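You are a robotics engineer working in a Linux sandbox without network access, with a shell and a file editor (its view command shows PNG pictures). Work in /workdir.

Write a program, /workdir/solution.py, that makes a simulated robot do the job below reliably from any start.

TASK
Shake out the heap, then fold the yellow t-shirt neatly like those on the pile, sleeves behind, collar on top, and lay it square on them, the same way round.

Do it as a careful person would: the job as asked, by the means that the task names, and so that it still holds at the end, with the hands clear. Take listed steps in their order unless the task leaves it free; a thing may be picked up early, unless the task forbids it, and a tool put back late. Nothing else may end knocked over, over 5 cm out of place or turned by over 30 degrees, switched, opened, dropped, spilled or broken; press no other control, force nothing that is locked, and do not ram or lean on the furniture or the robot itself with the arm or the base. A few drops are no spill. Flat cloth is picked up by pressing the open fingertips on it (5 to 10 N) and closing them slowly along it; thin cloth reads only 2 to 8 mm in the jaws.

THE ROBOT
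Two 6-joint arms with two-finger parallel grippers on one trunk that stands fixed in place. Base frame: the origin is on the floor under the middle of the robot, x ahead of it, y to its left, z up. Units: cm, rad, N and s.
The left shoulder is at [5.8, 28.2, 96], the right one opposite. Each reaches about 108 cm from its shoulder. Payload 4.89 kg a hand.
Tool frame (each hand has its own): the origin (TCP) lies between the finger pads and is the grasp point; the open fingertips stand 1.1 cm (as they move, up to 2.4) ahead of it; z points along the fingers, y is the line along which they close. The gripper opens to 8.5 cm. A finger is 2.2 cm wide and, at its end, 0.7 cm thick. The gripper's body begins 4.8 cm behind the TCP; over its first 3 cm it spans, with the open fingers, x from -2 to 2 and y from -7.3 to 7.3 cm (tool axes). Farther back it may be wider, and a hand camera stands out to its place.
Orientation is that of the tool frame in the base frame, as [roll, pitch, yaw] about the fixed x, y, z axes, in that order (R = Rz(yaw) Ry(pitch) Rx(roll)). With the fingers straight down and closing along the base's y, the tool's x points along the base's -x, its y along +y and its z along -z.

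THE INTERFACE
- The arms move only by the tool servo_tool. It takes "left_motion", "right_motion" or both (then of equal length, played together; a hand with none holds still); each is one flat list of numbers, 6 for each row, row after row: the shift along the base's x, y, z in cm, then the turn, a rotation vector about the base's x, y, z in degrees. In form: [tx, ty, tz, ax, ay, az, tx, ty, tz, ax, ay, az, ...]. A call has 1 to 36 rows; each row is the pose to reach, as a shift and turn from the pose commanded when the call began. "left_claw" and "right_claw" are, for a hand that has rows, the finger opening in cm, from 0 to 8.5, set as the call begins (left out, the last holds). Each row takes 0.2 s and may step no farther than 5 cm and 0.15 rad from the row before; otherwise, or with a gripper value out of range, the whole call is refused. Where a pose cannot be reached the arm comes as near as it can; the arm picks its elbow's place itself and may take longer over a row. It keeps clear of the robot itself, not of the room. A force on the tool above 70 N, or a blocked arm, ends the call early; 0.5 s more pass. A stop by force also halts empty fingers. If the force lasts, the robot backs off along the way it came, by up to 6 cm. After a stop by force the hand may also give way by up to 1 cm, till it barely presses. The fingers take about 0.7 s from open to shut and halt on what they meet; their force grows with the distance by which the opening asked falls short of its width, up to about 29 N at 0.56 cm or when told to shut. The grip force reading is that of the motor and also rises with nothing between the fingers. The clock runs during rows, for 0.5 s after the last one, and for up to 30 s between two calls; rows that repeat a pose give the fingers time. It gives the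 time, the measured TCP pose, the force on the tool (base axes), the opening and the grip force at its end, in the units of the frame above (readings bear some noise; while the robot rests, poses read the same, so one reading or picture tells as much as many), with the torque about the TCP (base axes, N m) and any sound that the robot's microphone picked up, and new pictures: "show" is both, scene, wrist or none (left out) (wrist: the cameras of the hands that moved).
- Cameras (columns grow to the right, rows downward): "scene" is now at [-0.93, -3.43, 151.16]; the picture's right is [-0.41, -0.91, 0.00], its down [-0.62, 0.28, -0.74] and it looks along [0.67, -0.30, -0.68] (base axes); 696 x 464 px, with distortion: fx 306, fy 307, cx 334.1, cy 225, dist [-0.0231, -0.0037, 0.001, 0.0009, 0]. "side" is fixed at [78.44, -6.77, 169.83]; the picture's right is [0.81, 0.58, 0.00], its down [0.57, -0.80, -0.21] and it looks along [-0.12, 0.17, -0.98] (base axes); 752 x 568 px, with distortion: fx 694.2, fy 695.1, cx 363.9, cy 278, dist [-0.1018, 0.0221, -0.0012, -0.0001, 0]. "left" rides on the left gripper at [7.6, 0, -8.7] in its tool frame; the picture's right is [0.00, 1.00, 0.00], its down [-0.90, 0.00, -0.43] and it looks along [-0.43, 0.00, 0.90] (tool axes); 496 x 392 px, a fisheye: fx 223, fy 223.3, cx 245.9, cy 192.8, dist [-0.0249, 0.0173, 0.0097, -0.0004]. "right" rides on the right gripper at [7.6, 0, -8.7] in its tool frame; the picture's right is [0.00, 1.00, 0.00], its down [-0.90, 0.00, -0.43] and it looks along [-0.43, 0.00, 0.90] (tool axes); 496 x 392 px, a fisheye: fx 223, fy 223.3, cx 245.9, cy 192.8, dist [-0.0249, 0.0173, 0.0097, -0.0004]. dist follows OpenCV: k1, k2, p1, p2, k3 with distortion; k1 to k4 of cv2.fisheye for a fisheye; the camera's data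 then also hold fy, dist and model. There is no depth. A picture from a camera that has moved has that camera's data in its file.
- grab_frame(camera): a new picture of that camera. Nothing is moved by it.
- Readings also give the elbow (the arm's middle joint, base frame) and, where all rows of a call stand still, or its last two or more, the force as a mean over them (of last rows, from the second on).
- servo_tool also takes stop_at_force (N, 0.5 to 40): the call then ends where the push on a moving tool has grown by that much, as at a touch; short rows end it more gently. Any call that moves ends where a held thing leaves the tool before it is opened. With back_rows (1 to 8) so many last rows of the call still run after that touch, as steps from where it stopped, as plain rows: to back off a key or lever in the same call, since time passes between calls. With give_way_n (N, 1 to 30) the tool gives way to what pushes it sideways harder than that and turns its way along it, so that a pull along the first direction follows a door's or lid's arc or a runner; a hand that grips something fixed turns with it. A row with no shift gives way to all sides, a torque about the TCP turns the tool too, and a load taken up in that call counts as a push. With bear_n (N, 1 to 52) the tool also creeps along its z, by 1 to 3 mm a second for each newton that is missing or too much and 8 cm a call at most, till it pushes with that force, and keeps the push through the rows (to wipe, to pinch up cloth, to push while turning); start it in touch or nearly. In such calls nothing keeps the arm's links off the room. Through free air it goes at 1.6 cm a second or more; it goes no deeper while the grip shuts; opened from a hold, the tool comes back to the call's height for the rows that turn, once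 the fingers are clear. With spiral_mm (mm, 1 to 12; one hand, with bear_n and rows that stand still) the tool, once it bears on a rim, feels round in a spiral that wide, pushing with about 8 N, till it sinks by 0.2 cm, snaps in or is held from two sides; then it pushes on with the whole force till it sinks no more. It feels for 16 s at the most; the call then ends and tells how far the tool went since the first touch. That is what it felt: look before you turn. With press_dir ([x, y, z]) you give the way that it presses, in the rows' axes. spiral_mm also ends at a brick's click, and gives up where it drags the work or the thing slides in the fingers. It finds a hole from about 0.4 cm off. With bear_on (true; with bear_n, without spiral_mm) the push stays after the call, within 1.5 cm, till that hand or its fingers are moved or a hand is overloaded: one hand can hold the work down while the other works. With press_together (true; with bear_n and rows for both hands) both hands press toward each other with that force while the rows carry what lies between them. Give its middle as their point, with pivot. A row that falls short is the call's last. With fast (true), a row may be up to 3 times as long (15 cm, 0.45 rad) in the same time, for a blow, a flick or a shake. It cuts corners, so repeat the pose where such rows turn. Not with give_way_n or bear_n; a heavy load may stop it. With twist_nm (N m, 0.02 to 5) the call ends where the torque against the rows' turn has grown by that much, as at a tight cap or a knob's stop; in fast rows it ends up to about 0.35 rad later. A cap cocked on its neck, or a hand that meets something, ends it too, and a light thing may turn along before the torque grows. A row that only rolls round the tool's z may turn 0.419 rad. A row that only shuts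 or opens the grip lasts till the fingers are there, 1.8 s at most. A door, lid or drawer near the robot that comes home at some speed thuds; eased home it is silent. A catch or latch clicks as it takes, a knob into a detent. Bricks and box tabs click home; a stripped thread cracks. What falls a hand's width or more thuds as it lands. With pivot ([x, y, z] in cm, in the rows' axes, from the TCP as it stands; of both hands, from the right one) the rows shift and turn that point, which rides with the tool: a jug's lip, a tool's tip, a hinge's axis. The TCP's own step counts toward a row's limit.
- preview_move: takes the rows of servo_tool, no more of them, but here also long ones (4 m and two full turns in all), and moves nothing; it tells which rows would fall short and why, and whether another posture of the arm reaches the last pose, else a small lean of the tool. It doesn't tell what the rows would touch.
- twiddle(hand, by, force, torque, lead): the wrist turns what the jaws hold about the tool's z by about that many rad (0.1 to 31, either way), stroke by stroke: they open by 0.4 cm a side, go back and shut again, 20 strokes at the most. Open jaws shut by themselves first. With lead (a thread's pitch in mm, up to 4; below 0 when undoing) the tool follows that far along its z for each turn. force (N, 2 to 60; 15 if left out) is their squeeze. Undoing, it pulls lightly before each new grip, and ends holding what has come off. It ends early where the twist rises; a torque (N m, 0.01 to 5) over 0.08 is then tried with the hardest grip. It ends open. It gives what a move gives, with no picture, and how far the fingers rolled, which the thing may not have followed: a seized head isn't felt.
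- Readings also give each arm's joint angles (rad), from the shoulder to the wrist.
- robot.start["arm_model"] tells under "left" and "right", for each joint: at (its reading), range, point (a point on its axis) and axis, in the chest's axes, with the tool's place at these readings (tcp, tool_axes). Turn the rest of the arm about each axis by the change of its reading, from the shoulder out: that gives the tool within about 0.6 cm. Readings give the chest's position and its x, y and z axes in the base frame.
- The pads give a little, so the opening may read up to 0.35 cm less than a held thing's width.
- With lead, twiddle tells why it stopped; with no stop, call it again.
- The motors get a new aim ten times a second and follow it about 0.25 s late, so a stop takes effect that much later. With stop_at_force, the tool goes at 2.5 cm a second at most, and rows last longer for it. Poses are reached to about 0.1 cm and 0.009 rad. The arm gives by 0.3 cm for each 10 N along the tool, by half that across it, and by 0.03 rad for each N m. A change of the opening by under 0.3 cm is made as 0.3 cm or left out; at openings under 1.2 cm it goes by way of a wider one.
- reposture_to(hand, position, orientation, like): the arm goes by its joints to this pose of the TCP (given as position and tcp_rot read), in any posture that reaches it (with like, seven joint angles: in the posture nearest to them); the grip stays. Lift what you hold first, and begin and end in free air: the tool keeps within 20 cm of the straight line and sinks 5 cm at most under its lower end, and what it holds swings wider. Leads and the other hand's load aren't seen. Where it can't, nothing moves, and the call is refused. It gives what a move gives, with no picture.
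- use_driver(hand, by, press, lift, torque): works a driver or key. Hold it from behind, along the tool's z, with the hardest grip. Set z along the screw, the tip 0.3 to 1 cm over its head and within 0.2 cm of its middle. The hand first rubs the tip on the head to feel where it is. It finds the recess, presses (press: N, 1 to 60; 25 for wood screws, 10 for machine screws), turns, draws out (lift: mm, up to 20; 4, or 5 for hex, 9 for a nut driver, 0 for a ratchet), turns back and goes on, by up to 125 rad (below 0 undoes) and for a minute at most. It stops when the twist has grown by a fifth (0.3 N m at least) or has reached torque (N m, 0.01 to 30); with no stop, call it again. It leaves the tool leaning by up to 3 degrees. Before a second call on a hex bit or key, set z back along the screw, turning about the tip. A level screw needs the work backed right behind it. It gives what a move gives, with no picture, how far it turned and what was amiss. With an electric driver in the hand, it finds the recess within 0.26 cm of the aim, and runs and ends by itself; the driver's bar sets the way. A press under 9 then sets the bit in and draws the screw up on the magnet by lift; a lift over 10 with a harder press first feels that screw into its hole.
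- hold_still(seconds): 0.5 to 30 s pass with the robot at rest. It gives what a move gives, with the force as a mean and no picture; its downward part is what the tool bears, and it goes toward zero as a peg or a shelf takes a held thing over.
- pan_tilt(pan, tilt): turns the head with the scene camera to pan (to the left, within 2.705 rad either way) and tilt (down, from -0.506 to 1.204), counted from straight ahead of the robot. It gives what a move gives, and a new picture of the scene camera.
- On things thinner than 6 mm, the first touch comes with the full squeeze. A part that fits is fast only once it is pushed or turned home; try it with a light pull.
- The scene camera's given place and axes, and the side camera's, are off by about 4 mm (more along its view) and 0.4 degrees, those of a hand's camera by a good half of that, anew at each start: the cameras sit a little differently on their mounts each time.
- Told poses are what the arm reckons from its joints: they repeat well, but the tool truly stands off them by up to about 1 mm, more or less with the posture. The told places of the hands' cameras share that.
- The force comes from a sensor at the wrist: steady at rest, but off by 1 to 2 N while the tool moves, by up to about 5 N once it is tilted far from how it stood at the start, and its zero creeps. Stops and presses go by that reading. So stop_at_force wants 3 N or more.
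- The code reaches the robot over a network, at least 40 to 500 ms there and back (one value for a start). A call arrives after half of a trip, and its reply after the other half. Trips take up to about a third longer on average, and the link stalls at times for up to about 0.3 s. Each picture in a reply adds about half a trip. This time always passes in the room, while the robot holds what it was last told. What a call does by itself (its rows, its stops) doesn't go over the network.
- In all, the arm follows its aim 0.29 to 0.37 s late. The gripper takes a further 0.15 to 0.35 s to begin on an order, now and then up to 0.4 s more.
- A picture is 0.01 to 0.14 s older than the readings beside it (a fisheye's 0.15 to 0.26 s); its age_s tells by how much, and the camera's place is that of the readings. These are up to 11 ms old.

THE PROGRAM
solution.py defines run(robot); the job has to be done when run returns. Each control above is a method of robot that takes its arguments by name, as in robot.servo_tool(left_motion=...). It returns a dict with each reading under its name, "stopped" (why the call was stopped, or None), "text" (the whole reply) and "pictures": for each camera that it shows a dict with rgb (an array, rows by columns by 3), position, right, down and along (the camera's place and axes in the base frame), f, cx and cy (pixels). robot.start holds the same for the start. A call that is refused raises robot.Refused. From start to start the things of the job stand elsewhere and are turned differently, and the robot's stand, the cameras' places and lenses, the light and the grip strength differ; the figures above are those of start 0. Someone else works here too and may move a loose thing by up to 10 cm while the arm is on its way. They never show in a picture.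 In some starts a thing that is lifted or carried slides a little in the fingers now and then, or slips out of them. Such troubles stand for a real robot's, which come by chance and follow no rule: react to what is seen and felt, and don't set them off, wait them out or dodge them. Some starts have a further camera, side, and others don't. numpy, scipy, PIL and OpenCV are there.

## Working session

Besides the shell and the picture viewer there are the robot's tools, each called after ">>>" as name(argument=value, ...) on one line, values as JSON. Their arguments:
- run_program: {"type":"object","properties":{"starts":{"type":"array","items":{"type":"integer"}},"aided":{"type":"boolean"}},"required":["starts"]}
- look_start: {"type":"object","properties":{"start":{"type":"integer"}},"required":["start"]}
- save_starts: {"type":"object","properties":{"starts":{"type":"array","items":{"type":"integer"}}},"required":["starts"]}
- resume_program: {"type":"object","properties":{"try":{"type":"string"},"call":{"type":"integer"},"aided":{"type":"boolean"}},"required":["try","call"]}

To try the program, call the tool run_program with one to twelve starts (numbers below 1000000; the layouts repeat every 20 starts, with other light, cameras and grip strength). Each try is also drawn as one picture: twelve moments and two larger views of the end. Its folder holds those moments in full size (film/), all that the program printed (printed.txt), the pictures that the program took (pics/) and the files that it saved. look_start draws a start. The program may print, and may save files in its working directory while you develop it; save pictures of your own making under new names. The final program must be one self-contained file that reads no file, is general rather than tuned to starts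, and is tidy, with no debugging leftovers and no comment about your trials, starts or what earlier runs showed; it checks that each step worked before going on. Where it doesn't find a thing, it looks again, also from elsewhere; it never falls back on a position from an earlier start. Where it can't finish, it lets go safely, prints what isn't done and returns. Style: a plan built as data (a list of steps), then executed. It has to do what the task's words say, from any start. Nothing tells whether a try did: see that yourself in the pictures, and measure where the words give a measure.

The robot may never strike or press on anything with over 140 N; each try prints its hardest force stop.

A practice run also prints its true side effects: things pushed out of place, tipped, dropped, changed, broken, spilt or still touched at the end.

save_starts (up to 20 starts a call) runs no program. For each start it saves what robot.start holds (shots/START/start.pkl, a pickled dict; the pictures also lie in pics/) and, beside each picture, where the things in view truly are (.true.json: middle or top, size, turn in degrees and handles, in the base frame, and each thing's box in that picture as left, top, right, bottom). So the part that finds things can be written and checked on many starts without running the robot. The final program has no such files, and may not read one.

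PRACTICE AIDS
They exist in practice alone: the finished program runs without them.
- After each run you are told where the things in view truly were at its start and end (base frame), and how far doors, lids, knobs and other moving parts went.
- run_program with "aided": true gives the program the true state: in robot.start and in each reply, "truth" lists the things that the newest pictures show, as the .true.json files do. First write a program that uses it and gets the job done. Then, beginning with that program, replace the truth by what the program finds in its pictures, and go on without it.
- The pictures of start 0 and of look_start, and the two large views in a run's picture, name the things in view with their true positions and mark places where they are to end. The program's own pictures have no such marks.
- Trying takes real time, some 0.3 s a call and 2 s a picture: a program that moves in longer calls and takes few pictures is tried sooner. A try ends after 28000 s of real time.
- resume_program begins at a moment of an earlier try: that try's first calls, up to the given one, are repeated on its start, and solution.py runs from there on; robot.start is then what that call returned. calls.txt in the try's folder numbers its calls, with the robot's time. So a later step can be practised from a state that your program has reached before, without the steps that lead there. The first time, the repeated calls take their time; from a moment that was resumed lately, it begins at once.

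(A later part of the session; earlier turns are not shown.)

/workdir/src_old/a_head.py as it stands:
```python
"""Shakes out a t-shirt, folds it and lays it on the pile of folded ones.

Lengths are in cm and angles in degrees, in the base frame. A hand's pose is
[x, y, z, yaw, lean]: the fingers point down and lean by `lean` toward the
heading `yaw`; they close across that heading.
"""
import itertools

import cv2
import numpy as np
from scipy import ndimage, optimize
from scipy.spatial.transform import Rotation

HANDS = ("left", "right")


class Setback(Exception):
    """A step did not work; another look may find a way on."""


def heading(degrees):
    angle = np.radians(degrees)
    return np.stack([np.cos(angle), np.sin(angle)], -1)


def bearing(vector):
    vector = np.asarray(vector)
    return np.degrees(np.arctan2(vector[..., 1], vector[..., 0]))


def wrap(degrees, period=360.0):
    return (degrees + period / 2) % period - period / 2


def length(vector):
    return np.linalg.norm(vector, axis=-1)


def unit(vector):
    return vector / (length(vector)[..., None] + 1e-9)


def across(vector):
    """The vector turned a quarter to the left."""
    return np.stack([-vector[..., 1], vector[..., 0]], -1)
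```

View /workdir/tmp/a.png

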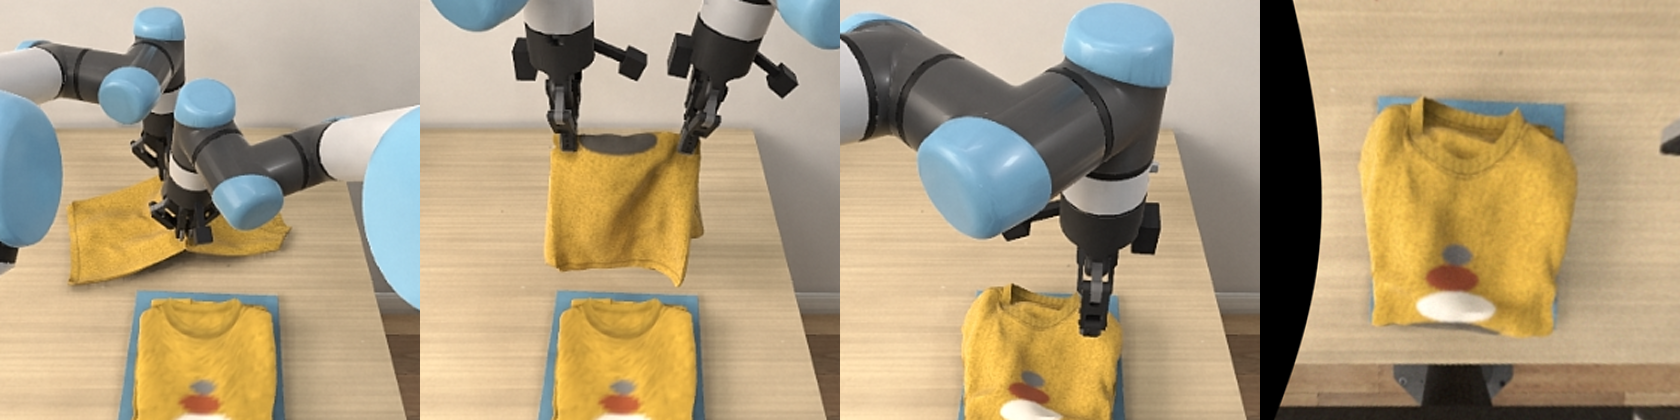

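```bash
cd /workdir; ls; wc -l src/*.py; cat src/a_head.py src/b_arm.py
```

```text
__pycache__
cam.py
dev.py
devres.py
devrun.py
devx.py
exp.py
fake.py
layouts.json
mont.py
pics
plc.py
runs
shots
solution.py
src
src_old
start0
tab.py
tmp
   87 src/a_head.py
  323 src/b_arm.py
  120 src/c_cam.py
  121 src/d_fit.py
  195 src/e_see.py
  262 src/f_act.py
  259 src/g_job.py
 1367 total
"""Shakes out a t-shirt, folds it and lays it on the pile of folded ones.

The shirt is spread face up, each side is tucked under along a line from hem to
shoulder, and the strip is lifted by its middle, so that the hem falls behind the
chest, and laid on the pile. After each move a hand's camera shows how it lies.

Lengths are in cm and angles in degrees, in the base frame. A hand's pose is
[x, y, z, yaw, tilt x, tilt y]: the fingers point down and close across the
heading `yaw`, and then the whole hand leans so that they point toward `tilt`.
"""
import heapq
import itertools
from dataclasses import dataclass

import cv2
import numpy as np
from scipy import ndimage, optimize
from scipy.spatial.transform import Rotation

HANDS = ("left", "right")


class Setback(Exception):
    """A step did not work; another look may find a way on."""


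def heading(degrees):
    angle = np.radians(degrees)
    return np.stack([np.cos(angle), np.sin(angle)], -1)


def bearing(vector):
    vector = np.asarray(vector)
    return np.degrees(np.arctan2(vector[..., 1], vector[..., 0]))


def wrap(degrees, period=360.0):
    return (degrees + period / 2) % period - period / 2


def length(vector):
    return np.linalg.norm(vector, axis=-1)


def unit(vector):
    return vector / (length(vector)[..., None] + 1e-9)


def across(vector):
    """The vector turned a quarter to the left."""
    return np.stack([-vector[..., 1], vector[..., 0]], -1)


def lattice(*ranges):
    """All combinations of some values, one in each row."""
    return np.stack(np.meshgrid(*ranges, indexing="ij"), -1).reshape(-1, len(ranges))


def at_height(points, height):
    return np.concatenate([points, np.full(np.shape(points)[:-1] + (1,), height)], -1)


def spaced(polygon, gap, closed=True):
    """Points evenly along a polygon's edges."""
    corners = np.vstack([polygon, polygon[:1]]) if closed else np.asarray(polygon)
    run = np.concatenate([[0], np.cumsum(length(np.diff(corners, axis=0)))])
    marks = np.linspace(0, run[-1], max(int(run[-1] / gap), 3), endpoint=not closed)
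    return np.stack([np.interp(marks, run, corners[:, k]) for k in range(2)], 1)


def box(size):
    return np.array([(-1, -1), (1, -1), (1, 1), (-1, 1)]) * np.asarray(size) / 2


class Frame:
    """Axes on the table: the second runs along a heading, the first to the right of that."""

    def __init__(self, origin, yaw):
        self.origin, self.yaw = np.asarray(origin, float), float(yaw)
        self.axes = np.array([-across(heading(yaw)), heading(yaw)])

    def out(self, points):
        return self.origin + np.asarray(points, float) @ self.axes

    def into(self, points):
        return (points - self.origin) @ self.axes.T


# ---------------------------------------------------------------- the arms

UPPER_ARM, FOREARM, WRIST_LINK, HAND_LENGTH = 42.5, 39.2, 10.0, 24.2
SHOULDER_OFFSET, WRIST_OFFSET = 13.8, 13.3
LEAST_SPAN, LEAST_RADIUS = 14.0, 25.5
LEANS = np.array(sorted(np.arange(-30.0, 86.0, 3.0), key=abs))


def tool_axes(poses):
    way, tilt = heading(poses[..., 3]), poses[..., 4:]
    angle, axis = np.radians(length(tilt))[..., None], at_height(-across(unit(tilt)), 0.0)
    upright = at_height(-way, 0.0), at_height(across(way), 0.0), at_height(0 * way, -1.0)
    return [v * np.cos(angle) + np.cross(axis, v) * np.sin(angle)
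            + axis * (axis * v).sum(-1, keepdims=True) * (1 - np.cos(angle)) for v in upright]


class Arm:
    """Where an arm's links are for a pose of its hand, with the elbow up."""

    def __init__(self, start, hand):
        self.side = 1.0 if hand == "left" else -1.0
        self.base = np.add(start["arm_model"][hand]["point"][0], start["chest position"])

    def azimuth(self, point):
        return bearing(np.asarray(point)[..., :2] - self.base[:2])

    def reach(self, points, height, most_lean):
        """How far inside the arm's reach points at a height are, if the hand may lean outward."""
        lean = np.radians(np.linspace(0, most_lean, 12))
        rise = height - self.base[2] + HAND_LENGTH * np.cos(lean) - WRIST_LINK * np.sin(lean)
        wrist = np.sqrt(np.maximum((UPPER_ARM + FOREARM - 1) ** 2 - rise ** 2, 0)) + WRIST_LINK * np.cos(lean)
        farthest = (np.hypot(wrist, WRIST_OFFSET) + HAND_LENGTH * np.sin(lean)).max()
        radius = length(points - self.base[:2])
        return np.minimum(farthest - radius, radius - LEAST_RADIUS - 2)

    def wrist(self, poses):
        """The wrist's two joints, the arm's plane, and the reach that is left."""
        x, _, z = tool_axes(poses)
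        outer = poses[..., :3] - HAND_LENGTH * z
        radius = np.maximum(length((outer - self.base)[..., :2]), WRIST_OFFSET + 1)
        turn = self.azimuth(outer) + self.side * np.degrees(np.arcsin(WRIST_OFFSET / radius))
        normal = at_height(across(heading(turn)), 0.0)
        link = np.cross(z, normal)
        bend = length(link)
        link = unit(link)
        inner = outer - WRIST_LINK * link
        span = length(inner + self.side * WRIST_OFFSET * normal - self.base)
        spare = np.minimum.reduce([
            UPPER_ARM + FOREARM - 0.8 - span, span - LEAST_SPAN, radius - LEAST_RADIUS, 40 * (bend - 0.5),
            150 * ((x * -link).sum(-1) + 0.96), 88 - length(poses[..., 4:])])
        return outer, inner, normal, spare

    def least_lean(self, poses, spare=1.0):
        """The poses, leaning as much more, outward or inward, as it takes to reach them."""
        poses = np.array(poses, float)
        flat = poses.reshape(-1, 6)
        short = self.wrist(flat)[3] < spare
        trials = np.repeat(flat[short, None], len(LEANS), 1)
        trials[..., 4:] += LEANS[:, None] * heading(self.azimuth(trials))
        flat[short] = trials[np.arange(len(trials)), np.argmax(np.minimum(self.wrist(trials)[3], spare), 1)]
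        return poses

    def balls(self, poses):
        """Spheres that cover the arm: their centres and radii."""
        x, y, z = tool_axes(poses)
        outer, inner, normal, _ = self.wrist(poses)
        inward = -self.side * normal
        hinge = inner - WRIST_OFFSET * inward
        span = np.minimum(length(hinge - self.base), UPPER_ARM + FOREARM)[..., None]
        way = unit(hinge - self.base)
        along = (span ** 2 + UPPER_ARM ** 2 - FOREARM ** 2) / (2 * span)
        rise = np.sqrt(np.maximum(UPPER_ARM ** 2 - along ** 2, 0))
        elbow = self.base + along * way + rise * np.cross(way, normal)
        shoulder, knee = self.base + SHOULDER_OFFSET * inward, elbow + SHOULDER_OFFSET * inward
        tcp = poses[..., :3]
        parts = [(shoulder + (knee - shoulder) * k / 7, 7.4 if k in (0, 7) else 5.8) for k in range(8)]
        parts += [(self.base + 0 * tcp, 8.0), (knee + 2 * inward, 6.2), (elbow + 6 * inward, 6.2)]
        parts += [(elbow + (hinge - elbow) * k / 7, 6.2 if k == 0 else 4.6) for k in range(8)]
        parts += [(hinge - 2 * inward, 4.5), ((hinge + inner) / 2, 4.3),
                  (inner + 0.2 * (inner - outer), 4.6), ((inner + outer) / 2, 4.3)]
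        parts += [(tcp - back * z, 4.6) for back in (26, 20, 15)] + [(tcp - 10 * z, 3.9)]
        parts += [(tcp - 15 * z - 4 * x, 2.6), (tcp - 9.8 * z + 8.1 * x, 2.2)]
        parts += [(tcp - 6.5 * z + side * 4.2 * y, 2.4) for side in (1, -1)]
        parts += [(tcp - 1.0 * z + side * 1.5 * y, 1.3) for side in (1, -1)]
        return np.stack([p for p, _ in parts], -2), np.array([r for _, r in parts])


@dataclass
class Room:
    """The table, the wall behind it, the pile on its board and whatever else lies about."""
    height: float
    front: float
    back: float
    right: float
    left: float
    board: Frame
    board_size: np.ndarray
    pile_top: float
    clutter: np.ndarray

    def off_pile(self, points):
        out = abs(self.board.into(points[..., :2])) - self.board_size / 2
        return length(np.maximum(out, 0)) + np.minimum(out.max(-1), 0)

    def off_things(self, points):
        gaps = [length(points - thing) - 3.0 for thing in self.clutter]
        return np.minimum.reduce([self.off_pile(points), *gaps])

    def inside(self, points):
        x, y = points[..., 0], points[..., 1]
        return np.minimum.reduce([x - self.front, self.back - x, y - self.right, self.left - y])

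    def clearance(self, centres, radii):
        above, beside = centres[..., 2] - self.pile_top, self.off_pile(centres)
        pile = np.where(beside > 0, np.hypot(beside, np.maximum(above, 0)), above)
        gaps = np.minimum.reduce([centres[..., 2] - self.height, self.back - 2 - centres[..., 0], pile])
        return (gaps - radii).min(-1)


def by_hand(keys):
    return {hand: [key[hand] for key in keys] for hand in keys[0]}


class Body:
    """Both arms: builds paths, checks them and plays them on the robot."""

    def __init__(self, robot):
        self.robot, self.state = robot, robot.start
        self.arms = {hand: Arm(robot.start, hand) for hand in HANDS}
        self.room = None

    def call(self, name, **arguments):
        try:
            reply = getattr(self.robot, name)(**arguments)
        except self.robot.Refused as refusal:
            raise Setback(f"the robot refused: {refusal}") from None
        if "left_position" in reply:
            self.state = reply
        return reply

    def turn(self, hand):
        return Rotation.from_euler("xyz", self.state[hand + "_tcp_rot"])

    def pose(self, hand):
        _, y, z = self.turn(hand).as_matrix().T
        place = self.state[hand + "_position"]
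        tilt = np.degrees(np.arccos(np.clip(-z[2], -1, 1))) * unit(z[:2])
        y = Rotation.from_rotvec([*across(tilt), 0], degrees=True).apply(y)
        azimuth = self.arms[hand].azimuth(place)
        return np.array([*place, azimuth + wrap(bearing(y) - 90 - azimuth), *tilt])

    def poses(self, hands=HANDS):
        return {hand: self.pose(hand) for hand in hands}

    def width(self, hand):
        return self.state[hand + "_width"]

    def options(self, hand, point, yaw, stiff, level):
        """The best poses at a point that are in reach and clear of the room, and their costs.

        `stiff` is how many degrees of lean one degree off the yaw is worth. With `level`
        both fingertips stay at the same height."""
        arm = self.arms[hand]
        if level:
            twist, lean = lattice(np.arange(-90, 91, 7.5), np.arange(-25, 46, 5.0)).T
            tilt = lean[:, None] * heading(yaw + twist)
        else:
            twist, lean, way = lattice(np.arange(-90, 91, 30.0), np.arange(0, 86, 6.0), np.arange(0, 360, 30.0)).T
            twist, lean, way = (values[(lean > 0) | (way == 0)] for values in (twist, lean, way))
            tilt = lean[:, None] * heading(arm.azimuth(point) + way)
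        trials = np.column_stack([np.tile(point, (len(tilt), 1)), yaw + twist, tilt])
        reach = arm.wrist(trials)[3] - 1e3 * (abs(trials[:, 3] - arm.azimuth(point)) > 165)
        cost = stiff * abs(twist) + abs(lean) + 25 * np.maximum(1.0 - reach, 0) + 1e3 * (reach < 0)
        order = np.argsort(cost)[:48]
        trials, cost = trials[order], cost[order]
        if self.room is not None:
            gaps = self.room.clearance(*arm.balls(trials))
            cost += (gaps < 0) * (500 - 50 * gaps)
        order = np.argsort(cost)
        return trials[order], cost[order]

    def stances(self, points, yaws, stiff=2.0, level=False):
        """The best poses for one or both hands that keep the arms off each other."""
        choices = {hand: self.options(hand, point, yaws[hand], stiff, level) for hand, point in points.items()}
        poses = {hand: trials[0] for hand, (trials, _) in choices.items()}
        if len(poses) == 1 or self.apart(poses["left"], poses["right"]) > 0.5:
            return poses
        (lefts, left_cost), (rights, right_cost) = choices["left"], choices["right"]
        gaps = self.apart(lefts[:, None], rights[None])
        cost = left_cost[:, None] + right_cost + 60 * np.maximum(0.5 - gaps, 0)
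        i, j = np.unravel_index(cost.argmin(), cost.shape)
        return {"left": lefts[i], "right": rights[j]}

    def apart(self, left, right):
        """The room that poses of the two hands leave between the arms."""
        (a, a_radii), (b, b_radii) = self.arms["left"].balls(left), self.arms["right"].balls(right)
        square = (a * a).sum(-1)[..., None] + (b * b).sum(-1)[..., None, :] - 2 * a @ np.swapaxes(b, -1, -2)
        return (np.sqrt(np.maximum(square, 0)) - a_radii[:, None] - b_radii).min((-2, -1)) - 2.5

    def route(self, keys, begin=None, step=4.7, swing=7.8):
        """Rows through key poses (a list for each hand), at most a step apart."""
        begin = begin or self.poses()
        hands = list(keys)
        knots = np.stack([np.array([begin[hand], *keys[hand]], float) for hand in hands], 1)
        shares = np.linspace(0, 1, 9)[1:, None, None]
        fine = np.concatenate([knots[:1]] + [a + (b - a) * shares for a, b in zip(knots, knots[1:])])
        for i, hand in enumerate(hands):
            fine[1:-1, i] = self.arms[hand].least_lean(fine[1:-1, i], 0.3)
        change = np.diff(fine, axis=0)
        turned = abs(change[..., 3]) + length(change[..., 4:])
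        need = np.maximum(length(change[..., :3]) / step, turned / swing).max(1).reshape(-1, 8) + 1e-6
        need *= (np.ceil(need.sum(1) - 0.02).clip(1) / need.sum(1))[:, None]
        clock = np.concatenate([[0], np.cumsum(need)])
        ticks = np.arange(1, round(clock[-1]) + 1)
        return {hand: np.stack([np.interp(ticks, clock, fine[:, i, k]) for k in range(6)], 1)
                for i, hand in enumerate(hands)}

    def margin(self, rows, begin=None):
        """The least room that is left along the rows: below zero they cannot be played."""
        begin = begin or self.poses()
        gaps = [0.7 * self.apart(*(rows.get(hand, begin[hand][None]) for hand in HANDS)).min()]
        for hand, poses in rows.items():
            gaps.append(self.arms[hand].wrist(poses)[3].min())
            if self.room is not None:
                gaps.append(self.room.clearance(*self.arms[hand].balls(poses)).min())
        return min(gaps)

    def course_margin(self, keys):
        """The margin along key poses from the first on, with a hand that has none parked."""
        begin = {**{hand: self.parked(hand) for hand in HANDS}, **keys[0]}
        return self.margin(self.route(by_hand(keys), begin, step=7.0, swing=15.0), begin)

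    def play(self, rows, show=None, **options):
        count = len(next(iter(rows.values())))
        for first in range(0, count, 36):
            for hand, poses in rows.items():
                poses = poses[first:first + 36]
                turns = Rotation.from_matrix(np.stack(tool_axes(poses), -1)) * self.turn(hand).inv()
                shifts = poses[:, :3] - self.state[hand + "_position"]
                options[hand + "_motion"] = np.hstack([shifts, turns.as_rotvec(degrees=True)]).ravel().tolist()
            if show and first + 36 >= count:
                options["show"] = show
            reply = self.call("servo_tool", **options)
            if reply["stopped"]:
                break
            if any(length(self.pose(hand)[:3] - poses[:first + 36][-1, :3]) > 2.0 for hand, poses in rows.items()):
                raise Setback("a move fell short")
        return reply

    def go(self, keys, step=4.7, claw=None, rest=0, **options):
        """Moves through key poses (each for one or both hands); a setback if the hands don't arrive."""
        rows = self.route(by_hand(keys), step=step)
        rows = {hand: np.vstack([poses] + [poses[-1]] * rest) for hand, poses in rows.items()}
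        if claw is not None:
            options.update({hand + "_claw": claw for hand in rows})
        reply = self.play(rows, **options)
        if reply["stopped"]:
            raise Setback("a move was stopped: " + reply["stopped"])
        return reply

    def nudge(self, hands, shift=(0.0, 0.0), rows=1, claw=None, **options):
        """Shifts hands a little along the table, or holds them still."""
        for hand in hands:
            options[hand + "_motion"] = [float(value) for k in range(1, rows + 1)
                                         for value in (*np.multiply(shift, k / rows), 0, 0, 0, 0)]
            if claw is not None:
                options[hand + "_claw"] = claw
        return self.call("servo_tool", **options)

    def above(self, poses, rise):
        return {hand: self.arms[hand].least_lean(pose + [0, 0, rise, 0, 0, 0]) for hand, pose in poses.items()}

    def parked(self, hand):
        yaw = 35.0 if hand == "left" else -5.0
        return np.array([*(self.arms[hand].base[:2] + 52 * heading(yaw)), 108.0, yaw, 0.0, 0.0])

    def stations(self, hand, begin, goal):
        """Where an empty hand may pass: over its start, over its goal, and at places to its own side."""
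        arm, floor = self.arms[hand], self.room.height + 14 if self.room is not None else 0.0
        ends = [np.array([*pose[:2], max(pose[2], floor), *pose[3:]]) for pose in (begin, goal)]
        asides = [[*(pose[:2] + 20 * arm.side * across(heading(arm.azimuth(pose)))), pose[2] + 8, pose[3], 0, 0]
                  for pose in ends]
        return arm.least_lean([*ends, self.parked(hand), *asides])

    def transit(self, goals, **options):
        """Takes empty hands to their goals by the shortest clear way; a hand that has no goal parks."""
        begin = self.poses()
        goals = {hand: goals.get(hand, self.parked(hand)) for hand in HANDS}
        stations = [self.stations(hand, begin[hand], goals[hand]) for hand in HANDS]
        rows = [np.maximum(length(gaps[..., :3]) / 4.7, length(gaps[..., 3:]) / 7.8)
                for gaps in (poses[:, None] - poses for poses in stations)]

        def key(node):
            return {hand: poses[k] for hand, poses, k in zip(HANDS, stations, node)}

        def time(a, b):
            return 1 + max(rows[0][a[0], b[0]], rows[1][a[1], b[1]])

        nodes, goal = set(itertools.product(range(len(stations[0])), repeat=2)), (1, 1)
        queue = [(0.0, 0.0, [(0, 0)], 0.0)]
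        while True:
            guess, cost, path, squeeze = heapq.heappop(queue)
            if path[-1] not in nodes:
                continue
            if squeeze is None:
                start = key(path[-2])
                squeeze = max(-self.margin(self.route(by_hand([key(path[-1])]), start), start) - 0.2, 0)
                heapq.heappush(queue, (guess + 60 * squeeze, cost + 60 * squeeze, path, squeeze))
            elif squeeze > 1.5:
                raise Setback("there is no clear way for the arms")
            elif path[-1] == goal:
                break
            else:
                nodes.remove(path[-1])
                for node in nodes:
                    reached = cost + time(path[-1], node)
                    heapq.heappush(queue, (reached + time(node, goal) - (node == goal), reached, path + [node], None))
        keys = [begin]
        for poses in (*map(key, path), goals):
            if max(abs(poses[hand] - keys[-1][hand]).max() for hand in HANDS) > 0.3:
                keys.append(poses)
        return self.go(keys[1:] or [goals], **options)
```

```bash
cd /workdir; cat src/c_cam.py src/d_fit.py src/e_see.py
```

```text
# ---------------------------------------------------------------- the cameras

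def lens(offsets):
    """Where a fisheye shows offsets (right, down, along), in radians from its middle."""
    radius = length(offsets[..., :2])
    return unit(offsets[..., :2]) * np.arctan2(radius, offsets[..., 2])[..., None]


def in_view(angles, opening=8.5):
    """How far directions are from the rim of a hand camera's picture and from the gripper in it."""
    side, down = abs(angles[..., 0]), angles[..., 1]
    inner = 0.038 * opening - 0.04
    finger = np.maximum.reduce([0.04 + 0.008 * opening - down, inner - side,
                                np.minimum(side - inner - 0.15 - 1.2 * down, 0.3 - down)])
    return np.minimum.reduce([1.06 - length(angles), down + 0.85, 0.53 - down, finger])


def project(picture, points):
    """Pixel places of points in a hand camera's picture, and whether it shows them."""
    angles = lens((points - picture["position"]) @ np.array([picture[axis] for axis in ("right", "down", "along")]).T)
    square = (angles ** 2).sum(-1, keepdims=True)
    bent = angles * np.polyval([*picture["dist"][::-1], 1.0], square)
    pixels = bent * [picture["f"], picture["fy"]] + [picture["cx"], picture["cy"]]
    framed = ((pixels >= 1) & (pixels <= np.subtract(picture["rgb"].shape[1::-1], 2))).all(-1)
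    return pixels, framed & (in_view(angles, picture["opening"]) > 0)


class Grid:
    """A square of a level plane, as seen from above: x runs up the rows and y to the left."""

    def __init__(self, centre, half, scale):
        self.scale, self.size = scale, int(2 * half * scale)
        self.corner = np.asarray(centre[:2], float) + half
        steps = np.arange(self.size) / scale
        self.points = self.corner - np.stack(np.meshgrid(steps, steps, indexing="ij"), -1)

    def cells(self, points):
        return (self.corner - points) * self.scale

    def at(self, image, points):
        cells = np.moveaxis(self.cells(np.asarray(points, float)), -1, 0)
        return ndimage.map_coordinates(image, cells.reshape(2, -1), order=1, mode="nearest").reshape(cells.shape[1:])

    def view(self, picture, height):
        """The picture laid on the plane at a height, and the cells that it shows."""
        pixels, seen = project(picture, at_height(self.points, height))
        pixels = pixels.astype(np.float32)
        return cv2.remap(picture["rgb"], pixels[..., 0], pixels[..., 1], cv2.INTER_CUBIC).astype(np.float32), seen

    def fill(self, points):
        """The cells within the convex hull of points."""
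        mask = np.zeros((self.size, self.size), np.uint8)
        hull = cv2.convexHull(np.round(self.cells(points)[:, ::-1] * 16).astype(np.int32))
        return cv2.fillConvexPoly(mask, hull, 1, shift=4) > 0

    def outline(self, mask):
        contours = cv2.findContours(mask.astype(np.uint8), cv2.RETR_EXTERNAL, cv2.CHAIN_APPROX_NONE)[0]
        return self.corner - max(contours, key=len)[:, 0, ::-1] / self.scale

    def depth(self, mask):
        """Distance from the mask's edge: above zero inside it, below zero outside."""
        inner, outer = (cv2.distanceTransform(m.astype(np.uint8), cv2.DIST_L2, 5) for m in (mask, ~mask))
        return np.where(mask, inner - 0.5, 0.5 - outer) / self.scale

    def area(self, mask):
        return mask.sum() / self.scale ** 2

    def opened(self, mask, radius):
        """The mask without the parts that are too narrow for a disc."""
        core = self.depth(mask) > radius
        return mask & (self.depth(core) >= -radius) if core.any() else core

    def pieces(self, mask, least):
        """The mask's connected parts of at least an area, the largest first."""
        labels, count = ndimage.label(mask)
        sizes = np.bincount(labels.ravel(), minlength=count + 1)[1:] / self.scale ** 2
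        return [labels == k + 1 for k in np.argsort(-sizes) if sizes[k] >= least]


def tints(image):
    """For each cell, the logarithms of red and blue against green, and that of green."""
    red, green, blue = np.moveaxis(np.log(cv2.GaussianBlur(image, (0, 0), 0.7).clip(0) + 4), -1, 0)
    return np.dstack([red - green, blue - green, green])


class Sight:
    """A picture laid on a level plane, and what is yellow or blue in it."""

    def __init__(self, grid, picture, height):
        self.grid, self.picture, self.height = grid, picture, height
        self.image, self.seen = grid.view(picture, height)
        self.tint = tints(self.image)
        self.red, self.blue, self.light = np.moveaxis(self.tint - picture["ground"], -1, 0)
        glare = np.clip((self.image[..., 1] - 170) / 60, 0, 1)
        self.yellow = self.seen & (self.blue < 0.12 * glare - 0.32) & (self.red < 0.33) & (self.light > -1.7)
        self.azure = self.seen & (self.blue - self.red > 0.55) & (self.light > -1.2)

    def shadow_of(self, polygon, top):
        """The cells that a block on the plane covers in this view."""
        eye = self.picture["position"]
        cast = eye[:2] + (polygon - eye[:2]) * (eye[2] - self.height) / (eye[2] - top)
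        return self.grid.fill(np.vstack([polygon, cast]))


def ground_tint(picture):
    """The tint of the table: the commonest one of the warm, fairly light parts of a picture."""
    tint = tints(picture["rgb"].astype(np.float32))[::3, ::3].reshape(-1, 3)
    warmth = tint[:, 0] - tint[:, 1]
    wood = (warmth > 0.12) & (tint[:, 1] > -0.45) & (tint[:, 2] > np.percentile(tint[:, 2], 55))
    return np.median(tint[wood] if wood.sum() > 200 else tint, 0)


def rectangle(points, yaw):
    """The smallest rectangle round points: its frame, turned as near as can be to a heading, and size."""
    angle = cv2.minAreaRect(points.astype(np.float32))[2]
    frame = Frame([0, 0], yaw + wrap(angle - yaw, 90))
    low, high = frame.into(points).min(0), frame.into(points).max(0)
    return Frame(frame.out((low + high) / 2), frame.yaw), high - low


# ---------------------------------------------------------------- the shape of a t-shirt

# Half the outline of a t-shirt that lies flat: across from its middle, and up from its hem.
PATTERN = np.array([(0, 0), (17.6, 0), (17.6, 28.8), (21, 27.6), (26.3, 36.3), (14.6, 43.6), (6.5, 46.8),
                    (5.8, 47.8), (3, 46.3), (0, 45.9)])
HALF_WIDTH, SHIRT_LENGTH = PATTERN[1, 0], PATTERN[:, 1].max()
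SIDES = (1, -1)


def mirrored(points):
    return np.vstack([points, np.asarray(points)[::-1] * [-1, 1]])


def refine(misses, guesses, scales):
    fits = [optimize.least_squares(lambda step: misses(guess + step * scales), np.ones(len(scales)), loss="cauchy",
                                   f_scale=0.6, diff_step=0.05, max_nfev=20) for guess in np.subtract(guesses, scales)]
    best = int(np.argmin([fit.cost for fit in fits]))
    return guesses[best] + (fits[best].x - 1) * scales, fits[best].fun


def find_print(sight, within):
    """The middle of the print within a mask, and the heading from its dark part to its red one."""
    grid = sight.grid
    ink = ndimage.binary_opening(within & sight.seen & ~sight.yellow, iterations=2)
    red, dark = ink & (sight.red > 0.33), ink & (sight.red < 0.1) & (sight.blue > -0.15) & (sight.light < -0.45)
    reds, darks = grid.pieces(red, 4), grid.pieces(dark, 12)
    if not reds and not darks:
        return None, None
    middles = [grid.points[pieces[0]].mean(0) for pieces in (reds, darks) if pieces]
    whole = len(middles) == 2 and 4 < length(middles[0] - middles[1]) < 10
    return np.mean(middles, 0), bearing(middles[0] - middles[1]) if whole else None


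class Shirt:
    """How the shirt lies on the table, as far as a picture tells."""

    def __init__(self, sight, mask):
        self.sight, self.grid, self.mask = sight, sight.grid, mask
        self.depth, self.area = self.grid.depth(mask), self.grid.area(mask)
        self.outline = spaced(self.grid.outline(mask), 0.5)
        self.centre = self.grid.points[mask].mean(0)
        self.print, self.print_yaw = find_print(sight, mask)
        self.front, self.size, self.flat = self.fit_front() if self.print_yaw is not None else (None, 0.0, False)

    def within(self, points):
        return self.grid.at(self.depth, points)

    def inset(self, point, distance):
        """A place a little inside a point of the outline, and the heading into the cloth there."""
        near = self.mask & (length(self.grid.points - point) < 4.5)
        inward = unit(self.grid.points[near].mean(0) - point)
        return point + distance * inward, bearing(inward)

    def tips(self):
        """The middles and areas of the narrow ends that stick out of a heap."""
        narrow = ndimage.binary_opening(self.mask & ~self.grid.opened(self.mask, 2.6), iterations=2)
        return [(self.grid.points[piece].mean(0), self.grid.area(piece)) for piece in self.grid.pieces(narrow, 0.4)]

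    def corners(self):
        """The two points of the outline that are farthest apart, and the one farthest from their line."""
        gaps = length(self.outline[:, None] - self.outline)
        first, second = self.outline[list(np.unravel_index(gaps.argmax(), gaps.shape))]
        return first, second, self.outline[abs((self.outline - first) @ across(second - first)).argmax()]

    def extent(self, frame, places, axis):
        """Where the cloth begins and ends along one axis of a frame, at places on the other."""
        steps = np.arange(-32.0, 56.0, 0.2)
        points = np.stack(np.broadcast_arrays(steps, np.reshape(places, (-1, 1)))[::1 - 2 * axis], -1)
        cloth = self.within(frame.out(points)) > 0
        return steps[cloth.argmax(1)] * cloth.any(1), steps[::-1][cloth[:, ::-1].argmax(1)] * cloth.any(1)

    def fit_skirt(self):
        """The frame in which the hem and the sides next to it lie open, if they do."""
        edges = mirrored(spaced([(0.5, 0), (HALF_WIDTH, 0), (HALF_WIDTH, 20)], 1.5, False))
        bare = mirrored(spaced([(0.5, -3), (HALF_WIDTH + 3, -3), (HALF_WIDTH + 3, 18)], 3.0, False))
        inner = lattice(np.arange(-13, 14, 6.5), np.arange(4, 23, 6.0))
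        shifts = lattice(np.arange(-6, 7, 2.0), np.arange(-28, -11, 2.0))[:, None]
        trials = []
        for yaw in np.arange(0, 360, 6.0):
            frame = Frame(self.centre, yaw)
            on, off, under = (self.within(frame.out(part + shifts)) for part in (edges, bare, inner))
            cost = abs(on).clip(0, 3).mean(1) + (off + 1).clip(0, 3).mean(1) + (1 - under).clip(0, 3).mean(1)
            if self.print is not None:
                cost += 0.15 * abs(frame.into(self.print)[0] - shifts[:, 0, 0])
            if self.print_yaw is not None:
                cost += abs(wrap(yaw - self.print_yaw)) > 50
            trials.append((cost.min(), *frame.out(shifts[cost.argmin(), 0]), yaw))
        pose, misses = refine(lambda pose: self.within(Frame(pose[:2], pose[2]).out(edges)),
                              np.array([min(trials)[1:]]), np.array([1, 1, 3]))
        found = self.area > 1080 and abs(misses).clip(0, 4).mean() < (1.4 if self.area > 1450 else 0.85)
        return Frame(pose[:2], pose[2]) if found else None

    def fit_front(self):
        """For a shirt that lies face up: its frame (from print, collar and hem), its length, and if it is flat."""
        hem = spaced([(-7.5, 0), (7.5, 0)], 1.0, False)
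        collar = mirrored(spaced([(8.0, 46.2), *PATTERN[6:]], 0.7, False)) - [0, SHIRT_LENGTH]

        def misses(pose):
            frame, (size, hem_skew, collar_skew) = Frame(pose[:2], pose[2]), pose[3:]
            edges = np.vstack([hem + hem[:, ::-1] * hem_skew, collar + collar[:, :1] * [0, collar_skew] + [0, size]])
            priors = [2 * frame.into(self.print)[0], 5 * hem_skew, 8 * collar_skew]
            return np.append(self.within(frame.out(edges)), priors)

        guesses = []
        for turn in (-8, 0, 8):
            frame = Frame(self.print, self.print_yaw + turn)
            low, high = (np.median(ends) for ends in self.extent(frame, [-2, 0, 2], 1))
            guesses.append([*frame.out([0, low]), frame.yaw, high - low + 1.8, 0, 0])
        pose, miss = refine(misses, np.array(guesses), np.array([1, 1, 2, 1, 0.05, 0.05]))
        if pose[3] < 30 or abs(miss).mean() > 0.6 or abs(pose[4:]).max() > 0.4:
            return None, 0.0, False
        flat = abs(pose[3] - SHIRT_LENGTH) < 2.8 and abs(miss).mean() < 0.35 and abs(pose[4:]).max() < 0.22
        return Frame(pose[:2], pose[2]), pose[3], flat

    def edge(self, side):
        """A side's edge as a line (its distance from the middle at hem and collar), and its greatest bulge."""
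        levels = np.linspace(2.5, self.size - 5.5, 40)
        distances = side * self.extent(self.front, levels, 0)[int(side > 0)]
        line = np.polyfit(levels, distances, 1)
        return np.polyval(line, [0, self.size]), abs(distances - np.polyval(line, levels)).max()

# ---------------------------------------------------------------- looking

USUAL_TABLE = 75.0
LOOKOUTS = ((52, 25), (48, -12), (48, 65), (72, 20))


def find_board(sights):
    """The points of the blue board that lies under something yellow."""
    grid = sights[0].grid
    azure, yellow = (np.any([getattr(sight, colour) for sight in sights], 0) for colour in ("azure", "yellow"))
    rims = [azure & (grid.depth(piece) > -5) for piece in grid.pieces(yellow, 80)]
    rim = max(rims, key=np.sum, default=azure & False)
    pieces = grid.pieces(rim, 3)
    return grid.points[np.any(pieces, 0)] if pieces and grid.area(rim) > 15 else None


def find_level(pictures, grid, heights, chosen):
    """The height at which two pictures agree best on the cells that `chosen` picks from each."""
    def likeness(height):
        sights = [Sight(grid, picture, height) for picture in pictures]
        cells = ndimage.binary_erosion(chosen(sights[0]) & chosen(sights[1]), iterations=3)
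        a, b = ((sight.tint - cv2.GaussianBlur(sight.tint, (0, 0), 2.0))[cells] * [1, 1, 0.5] for sight in sights)
        return (a * b).sum() / np.sqrt((a * a).sum() * (b * b).sum() + 1e-9)

    rough = max(heights, key=likeness)
    return max(rough + np.arange(-0.8, 0.9, 0.2), key=likeness)


def find_edge(sights, start, way, stretch):
    """How far from a point the table goes on in a direction, judged along a stretch across it."""
    steps = np.arange(0.0, 100.0, 0.5)
    lines = start + steps[:, None, None] * way + np.arange(*stretch, 1.0)[:, None] * across(way)
    strength, known = np.zeros(len(steps)), np.zeros(len(steps), bool)
    for sight in sights:
        grid = sight.grid
        plain = grid.at(grid.depth(sight.seen & ~sight.yellow & ~sight.azure), lines) > 2
        change = np.dstack([grid.at(layer, lines + way) - grid.at(layer, lines - way)
                            for layer in (sight.red, sight.blue, 0.3 * sight.light)])
        for k in np.flatnonzero(plain.sum(1) >= 12):
            strength[k], known[k] = max(strength[k], length(np.median(change[k, plain[k]], 0))), True
    found = np.flatnonzero(strength > 0.055)
    if len(found):
        return steps[found[0] + strength[found[0]:found[0] + 5].argmax()]
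    return steps[known].max() if known.any() else 0.0


def survey(pictures, centre):
    """The room, from two pictures of one camera on either side of the pile and one of the other."""
    def bare(sight):
        return sight.seen & (sight.grid.depth(sight.yellow | sight.azure) < -1.5)

    def cloth(sight):
        return sight.seen & (sight.grid.depth(sight.yellow) > -2.5) & (length(sight.grid.points - centre) < 17)

    height = find_level(pictures[:2], Grid(centre, 48, 1.5), USUAL_TABLE + np.arange(-12, 12.5, 1.0), bare)
    points = find_board([Sight(Grid(centre, 36, 4), picture, height + 0.7) for picture in pictures[:2]])
    if points is None:
        raise Setback("the pile is not to be seen")
    board, size = rectangle(points, 0.0)
    centre = board.origin
    top = find_level(pictures[:2], Grid(centre, 20, 3), height + np.arange(1.0, 16.0, 0.8), cloth)
    grid = Grid(centre + [20, 25], 95, 2)
    sights = [Sight(grid, picture, height) for picture in pictures]
    rim = size.max() / 2
    front, back, right, left = (
        centre[axis] + sign * (rim + find_edge(sights, centre + sign * rim * way, sign * way, stretch))
        for axis, sign, way, stretch in ((0, -1, heading(0), (-45, 25)), (0, 1, heading(0), (-25, 45)),
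                                         (1, -1, heading(90), (-12, 50)), (1, 1, heading(90), (-50, 12))))
    room = Room(height, front, back, right, left, board, size, top, np.zeros((0, 2)))
    odd = np.any([sight.seen & ((sight.blue - sight.red > 0.35) | (sight.light < -1.0))
                  & (grid.depth(sight.yellow) < -6) for sight in sights[:2]], 0)
    odd &= (room.inside(grid.points) > 3) & (room.off_pile(grid.points) > 4)
    for piece in grid.pieces(ndimage.binary_closing(odd, iterations=4), 12):
        room.clutter = np.vstack([room.clutter, spaced(grid.outline(piece), 4.0)])
    return room, sights


class Eyes:
    """Takes the hands' cameras to where they see something."""

    def __init__(self, body):
        self.body = body
        self.mounts = {}
        for hand in HANDS:
            picture, back = body.state["pictures"][hand], body.turn(hand).inv()
            self.mounts[hand] = (back.apply(picture["position"] - np.array(body.state[hand + "_position"])),
                                 back.apply([picture[axis] for axis in ("right", "down", "along")]))

    def picture(self, hand):
        """The picture of a hand's camera that came with the last reply."""
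        picture = self.body.state["pictures"][hand]
        return dict(picture, opening=self.body.width(hand), ground=ground_tint(picture))

    def from_above(self, places):
        """Pictures from hands that hang high over places on the table."""
        goals = {hand: self.body.arms[hand].least_lean([*place, USUAL_TABLE + 46, 0, 0, 0])
                 for hand, place in places.items()}
        self.body.transit(goals, claw=8.5, rest=1, show="wrist")
        return [self.picture(hand) for hand in places]

    def find_room(self):
        picture = self.picture("left")
        for lookout in (*LOOKOUTS, None):
            points = find_board([Sight(Grid(picture["position"], 70, 2), picture, USUAL_TABLE)])
            if points is not None:
                break
            if lookout is None:
                raise Setback("the pile is not to be seen")
            picture, = self.from_above({"left": lookout})
        centre = (points.min(0) + points.max(0)) / 2
        pictures = self.from_above({"left": centre + [-2, -20]})
        pictures += self.from_above({"left": centre + [12, 26], "right": centre + [10, -24]})
        self.body.room, sights = survey(pictures, centre)
        return sights

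    def look(self, points, height, distance):
        """A picture of points at a height, from as nearly overhead and as near a distance as can be."""
        body = self.body
        centre = (points.min(0) + points.max(0)) / 2
        best = None
        for hand, arm in body.arms.items():
            azimuth = arm.azimuth(centre)
            out, aside, rise, yaw = lattice(np.arange(-20, 13, 4.0), [-8, 0, 8], [0, 5, 10, 15], np.arange(-90, 91, 45)).T
            places = Frame(centre, azimuth).out(np.column_stack([aside, out]))
            poses = arm.least_lean(np.column_stack([places, height + distance + rise, azimuth + yaw, 0 * places]))
            axes = np.stack(tool_axes(poses), 1)
            eyes = poses[:, :3] + self.mounts[hand][0] @ axes
            offsets = (at_height(points, height) - eyes[:, None]) @ np.swapaxes(self.mounts[hand][1] @ axes, 1, 2)
            gaps = np.minimum.reduce([arm.wrist(poses)[3], body.room.clearance(*arm.balls(poses)), body.apart(
                *(poses if other == hand else body.parked(other) for other in HANDS)) - 1])
            cost = 500 * np.maximum(0.03 - in_view(lens(offsets)).min(1), 0) + length(eyes[:, :2] - centre)
            cost += 0.5 * rise + 0.06 * abs(yaw) + 1e3 * (gaps < 0)
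            if best is None or cost.min() < best[0]:
                best = cost.min(), hand, poses[cost.argmin()]
        body.transit({best[1]: best[2]}, claw=8.5, rest=1, show="wrist")
        return self.picture(best[1])


    def cloth_in(self, sight):
        """The largest piece of yellow cloth that lies beside the pile, with its print."""
        room, grid = self.body.room, sight.grid
        pile = sight.shadow_of(room.board.out(box(room.board_size)), room.pile_top + 1)
        pieces = grid.pieces(sight.yellow & ~pile & (room.inside(grid.points) > -12), 70)
        if not pieces:
            return None
        return ndimage.binary_fill_holes(ndimage.binary_closing(pieces[0], iterations=2))

    def find_shirt(self, outline):
        """Looks where the shirt should be, and elsewhere till the whole of it is in view."""
        room = self.body.room
        places = [[(room.front + room.back) / 2, y] for y in np.linspace(room.right + 20, min(room.left - 20, 95), 3)]
        for attempt in range(7):
            picture = self.look(outline, room.height, 26 + 4 * min(attempt, 3))
            grid = Grid((outline.min(0) + outline.max(0)) / 2, 48, 4)
            sight = Sight(grid, picture, room.height + 0.3)
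            mask = self.cloth_in(sight)
            if mask is None:
                outline = places[attempt % 3] + box([60, 60])
                continue
            framed = np.pad(sight.seen[1:-1, 1:-1], 1)
            if grid.depth(framed)[mask].min() > 0.7:
                return Shirt(sight, mask)
            outline = spaced(grid.outline(grid.depth(mask) > -5), 6.0)
        raise Setback("the shirt is not to be seen")

    def view_pile(self):
        """Measures the pile from overhead: its frame (toward the collars), its size, and the print on top."""
        room = self.body.room
        for distance in (24, 36):
            picture = self.look(room.board.out(box(room.board_size + distance - 18)), room.pile_top, distance)
            grid = Grid(room.board.origin, 30, 5)
            points = find_board([Sight(grid, picture, room.height + 0.8)])
            if points is not None:
                board, size = rectangle(points, room.board.yaw)
                if abs(size - room.board_size).max() < 2.5:
                    room.board = board
                    break
        sight = Sight(grid, picture, room.pile_top - 0.8)
        pieces = [piece for piece in grid.pieces(grid.opened(sight.yellow, 0.5), 100)
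                  if room.off_pile(grid.points[piece].mean(0)) < 0]
        if not pieces:
            raise Setback("the pile is not to be seen")
        spots = room.board.into(grid.points[pieces[0]])
        low, high = np.percentile(spots, [0.4, 99.6], 0)
        mark, _ = find_print(sight, grid.fill(grid.points[pieces[0]]))
        turned = mark is not None and room.board.into(mark)[1] > (low[1] + high[1]) / 2
        return Frame(room.board.out((low + high) / 2), room.board.yaw + 180 * turned), high - low, mark

    def still_there(self, shirt, hand, point):
        """Whether a hand that hangs over a point sees the cloth there as it lay."""
        grid = Grid(point, 7, 3)
        sight = Sight(grid, self.picture(hand), self.body.room.height + 0.3)
        cells = sight.seen & (shirt.within(grid.points) > 1.0) & (length(grid.points - point) < 7)
        return grid.area(cells) < 6 or sight.yellow[cells].mean() > 0.55
```

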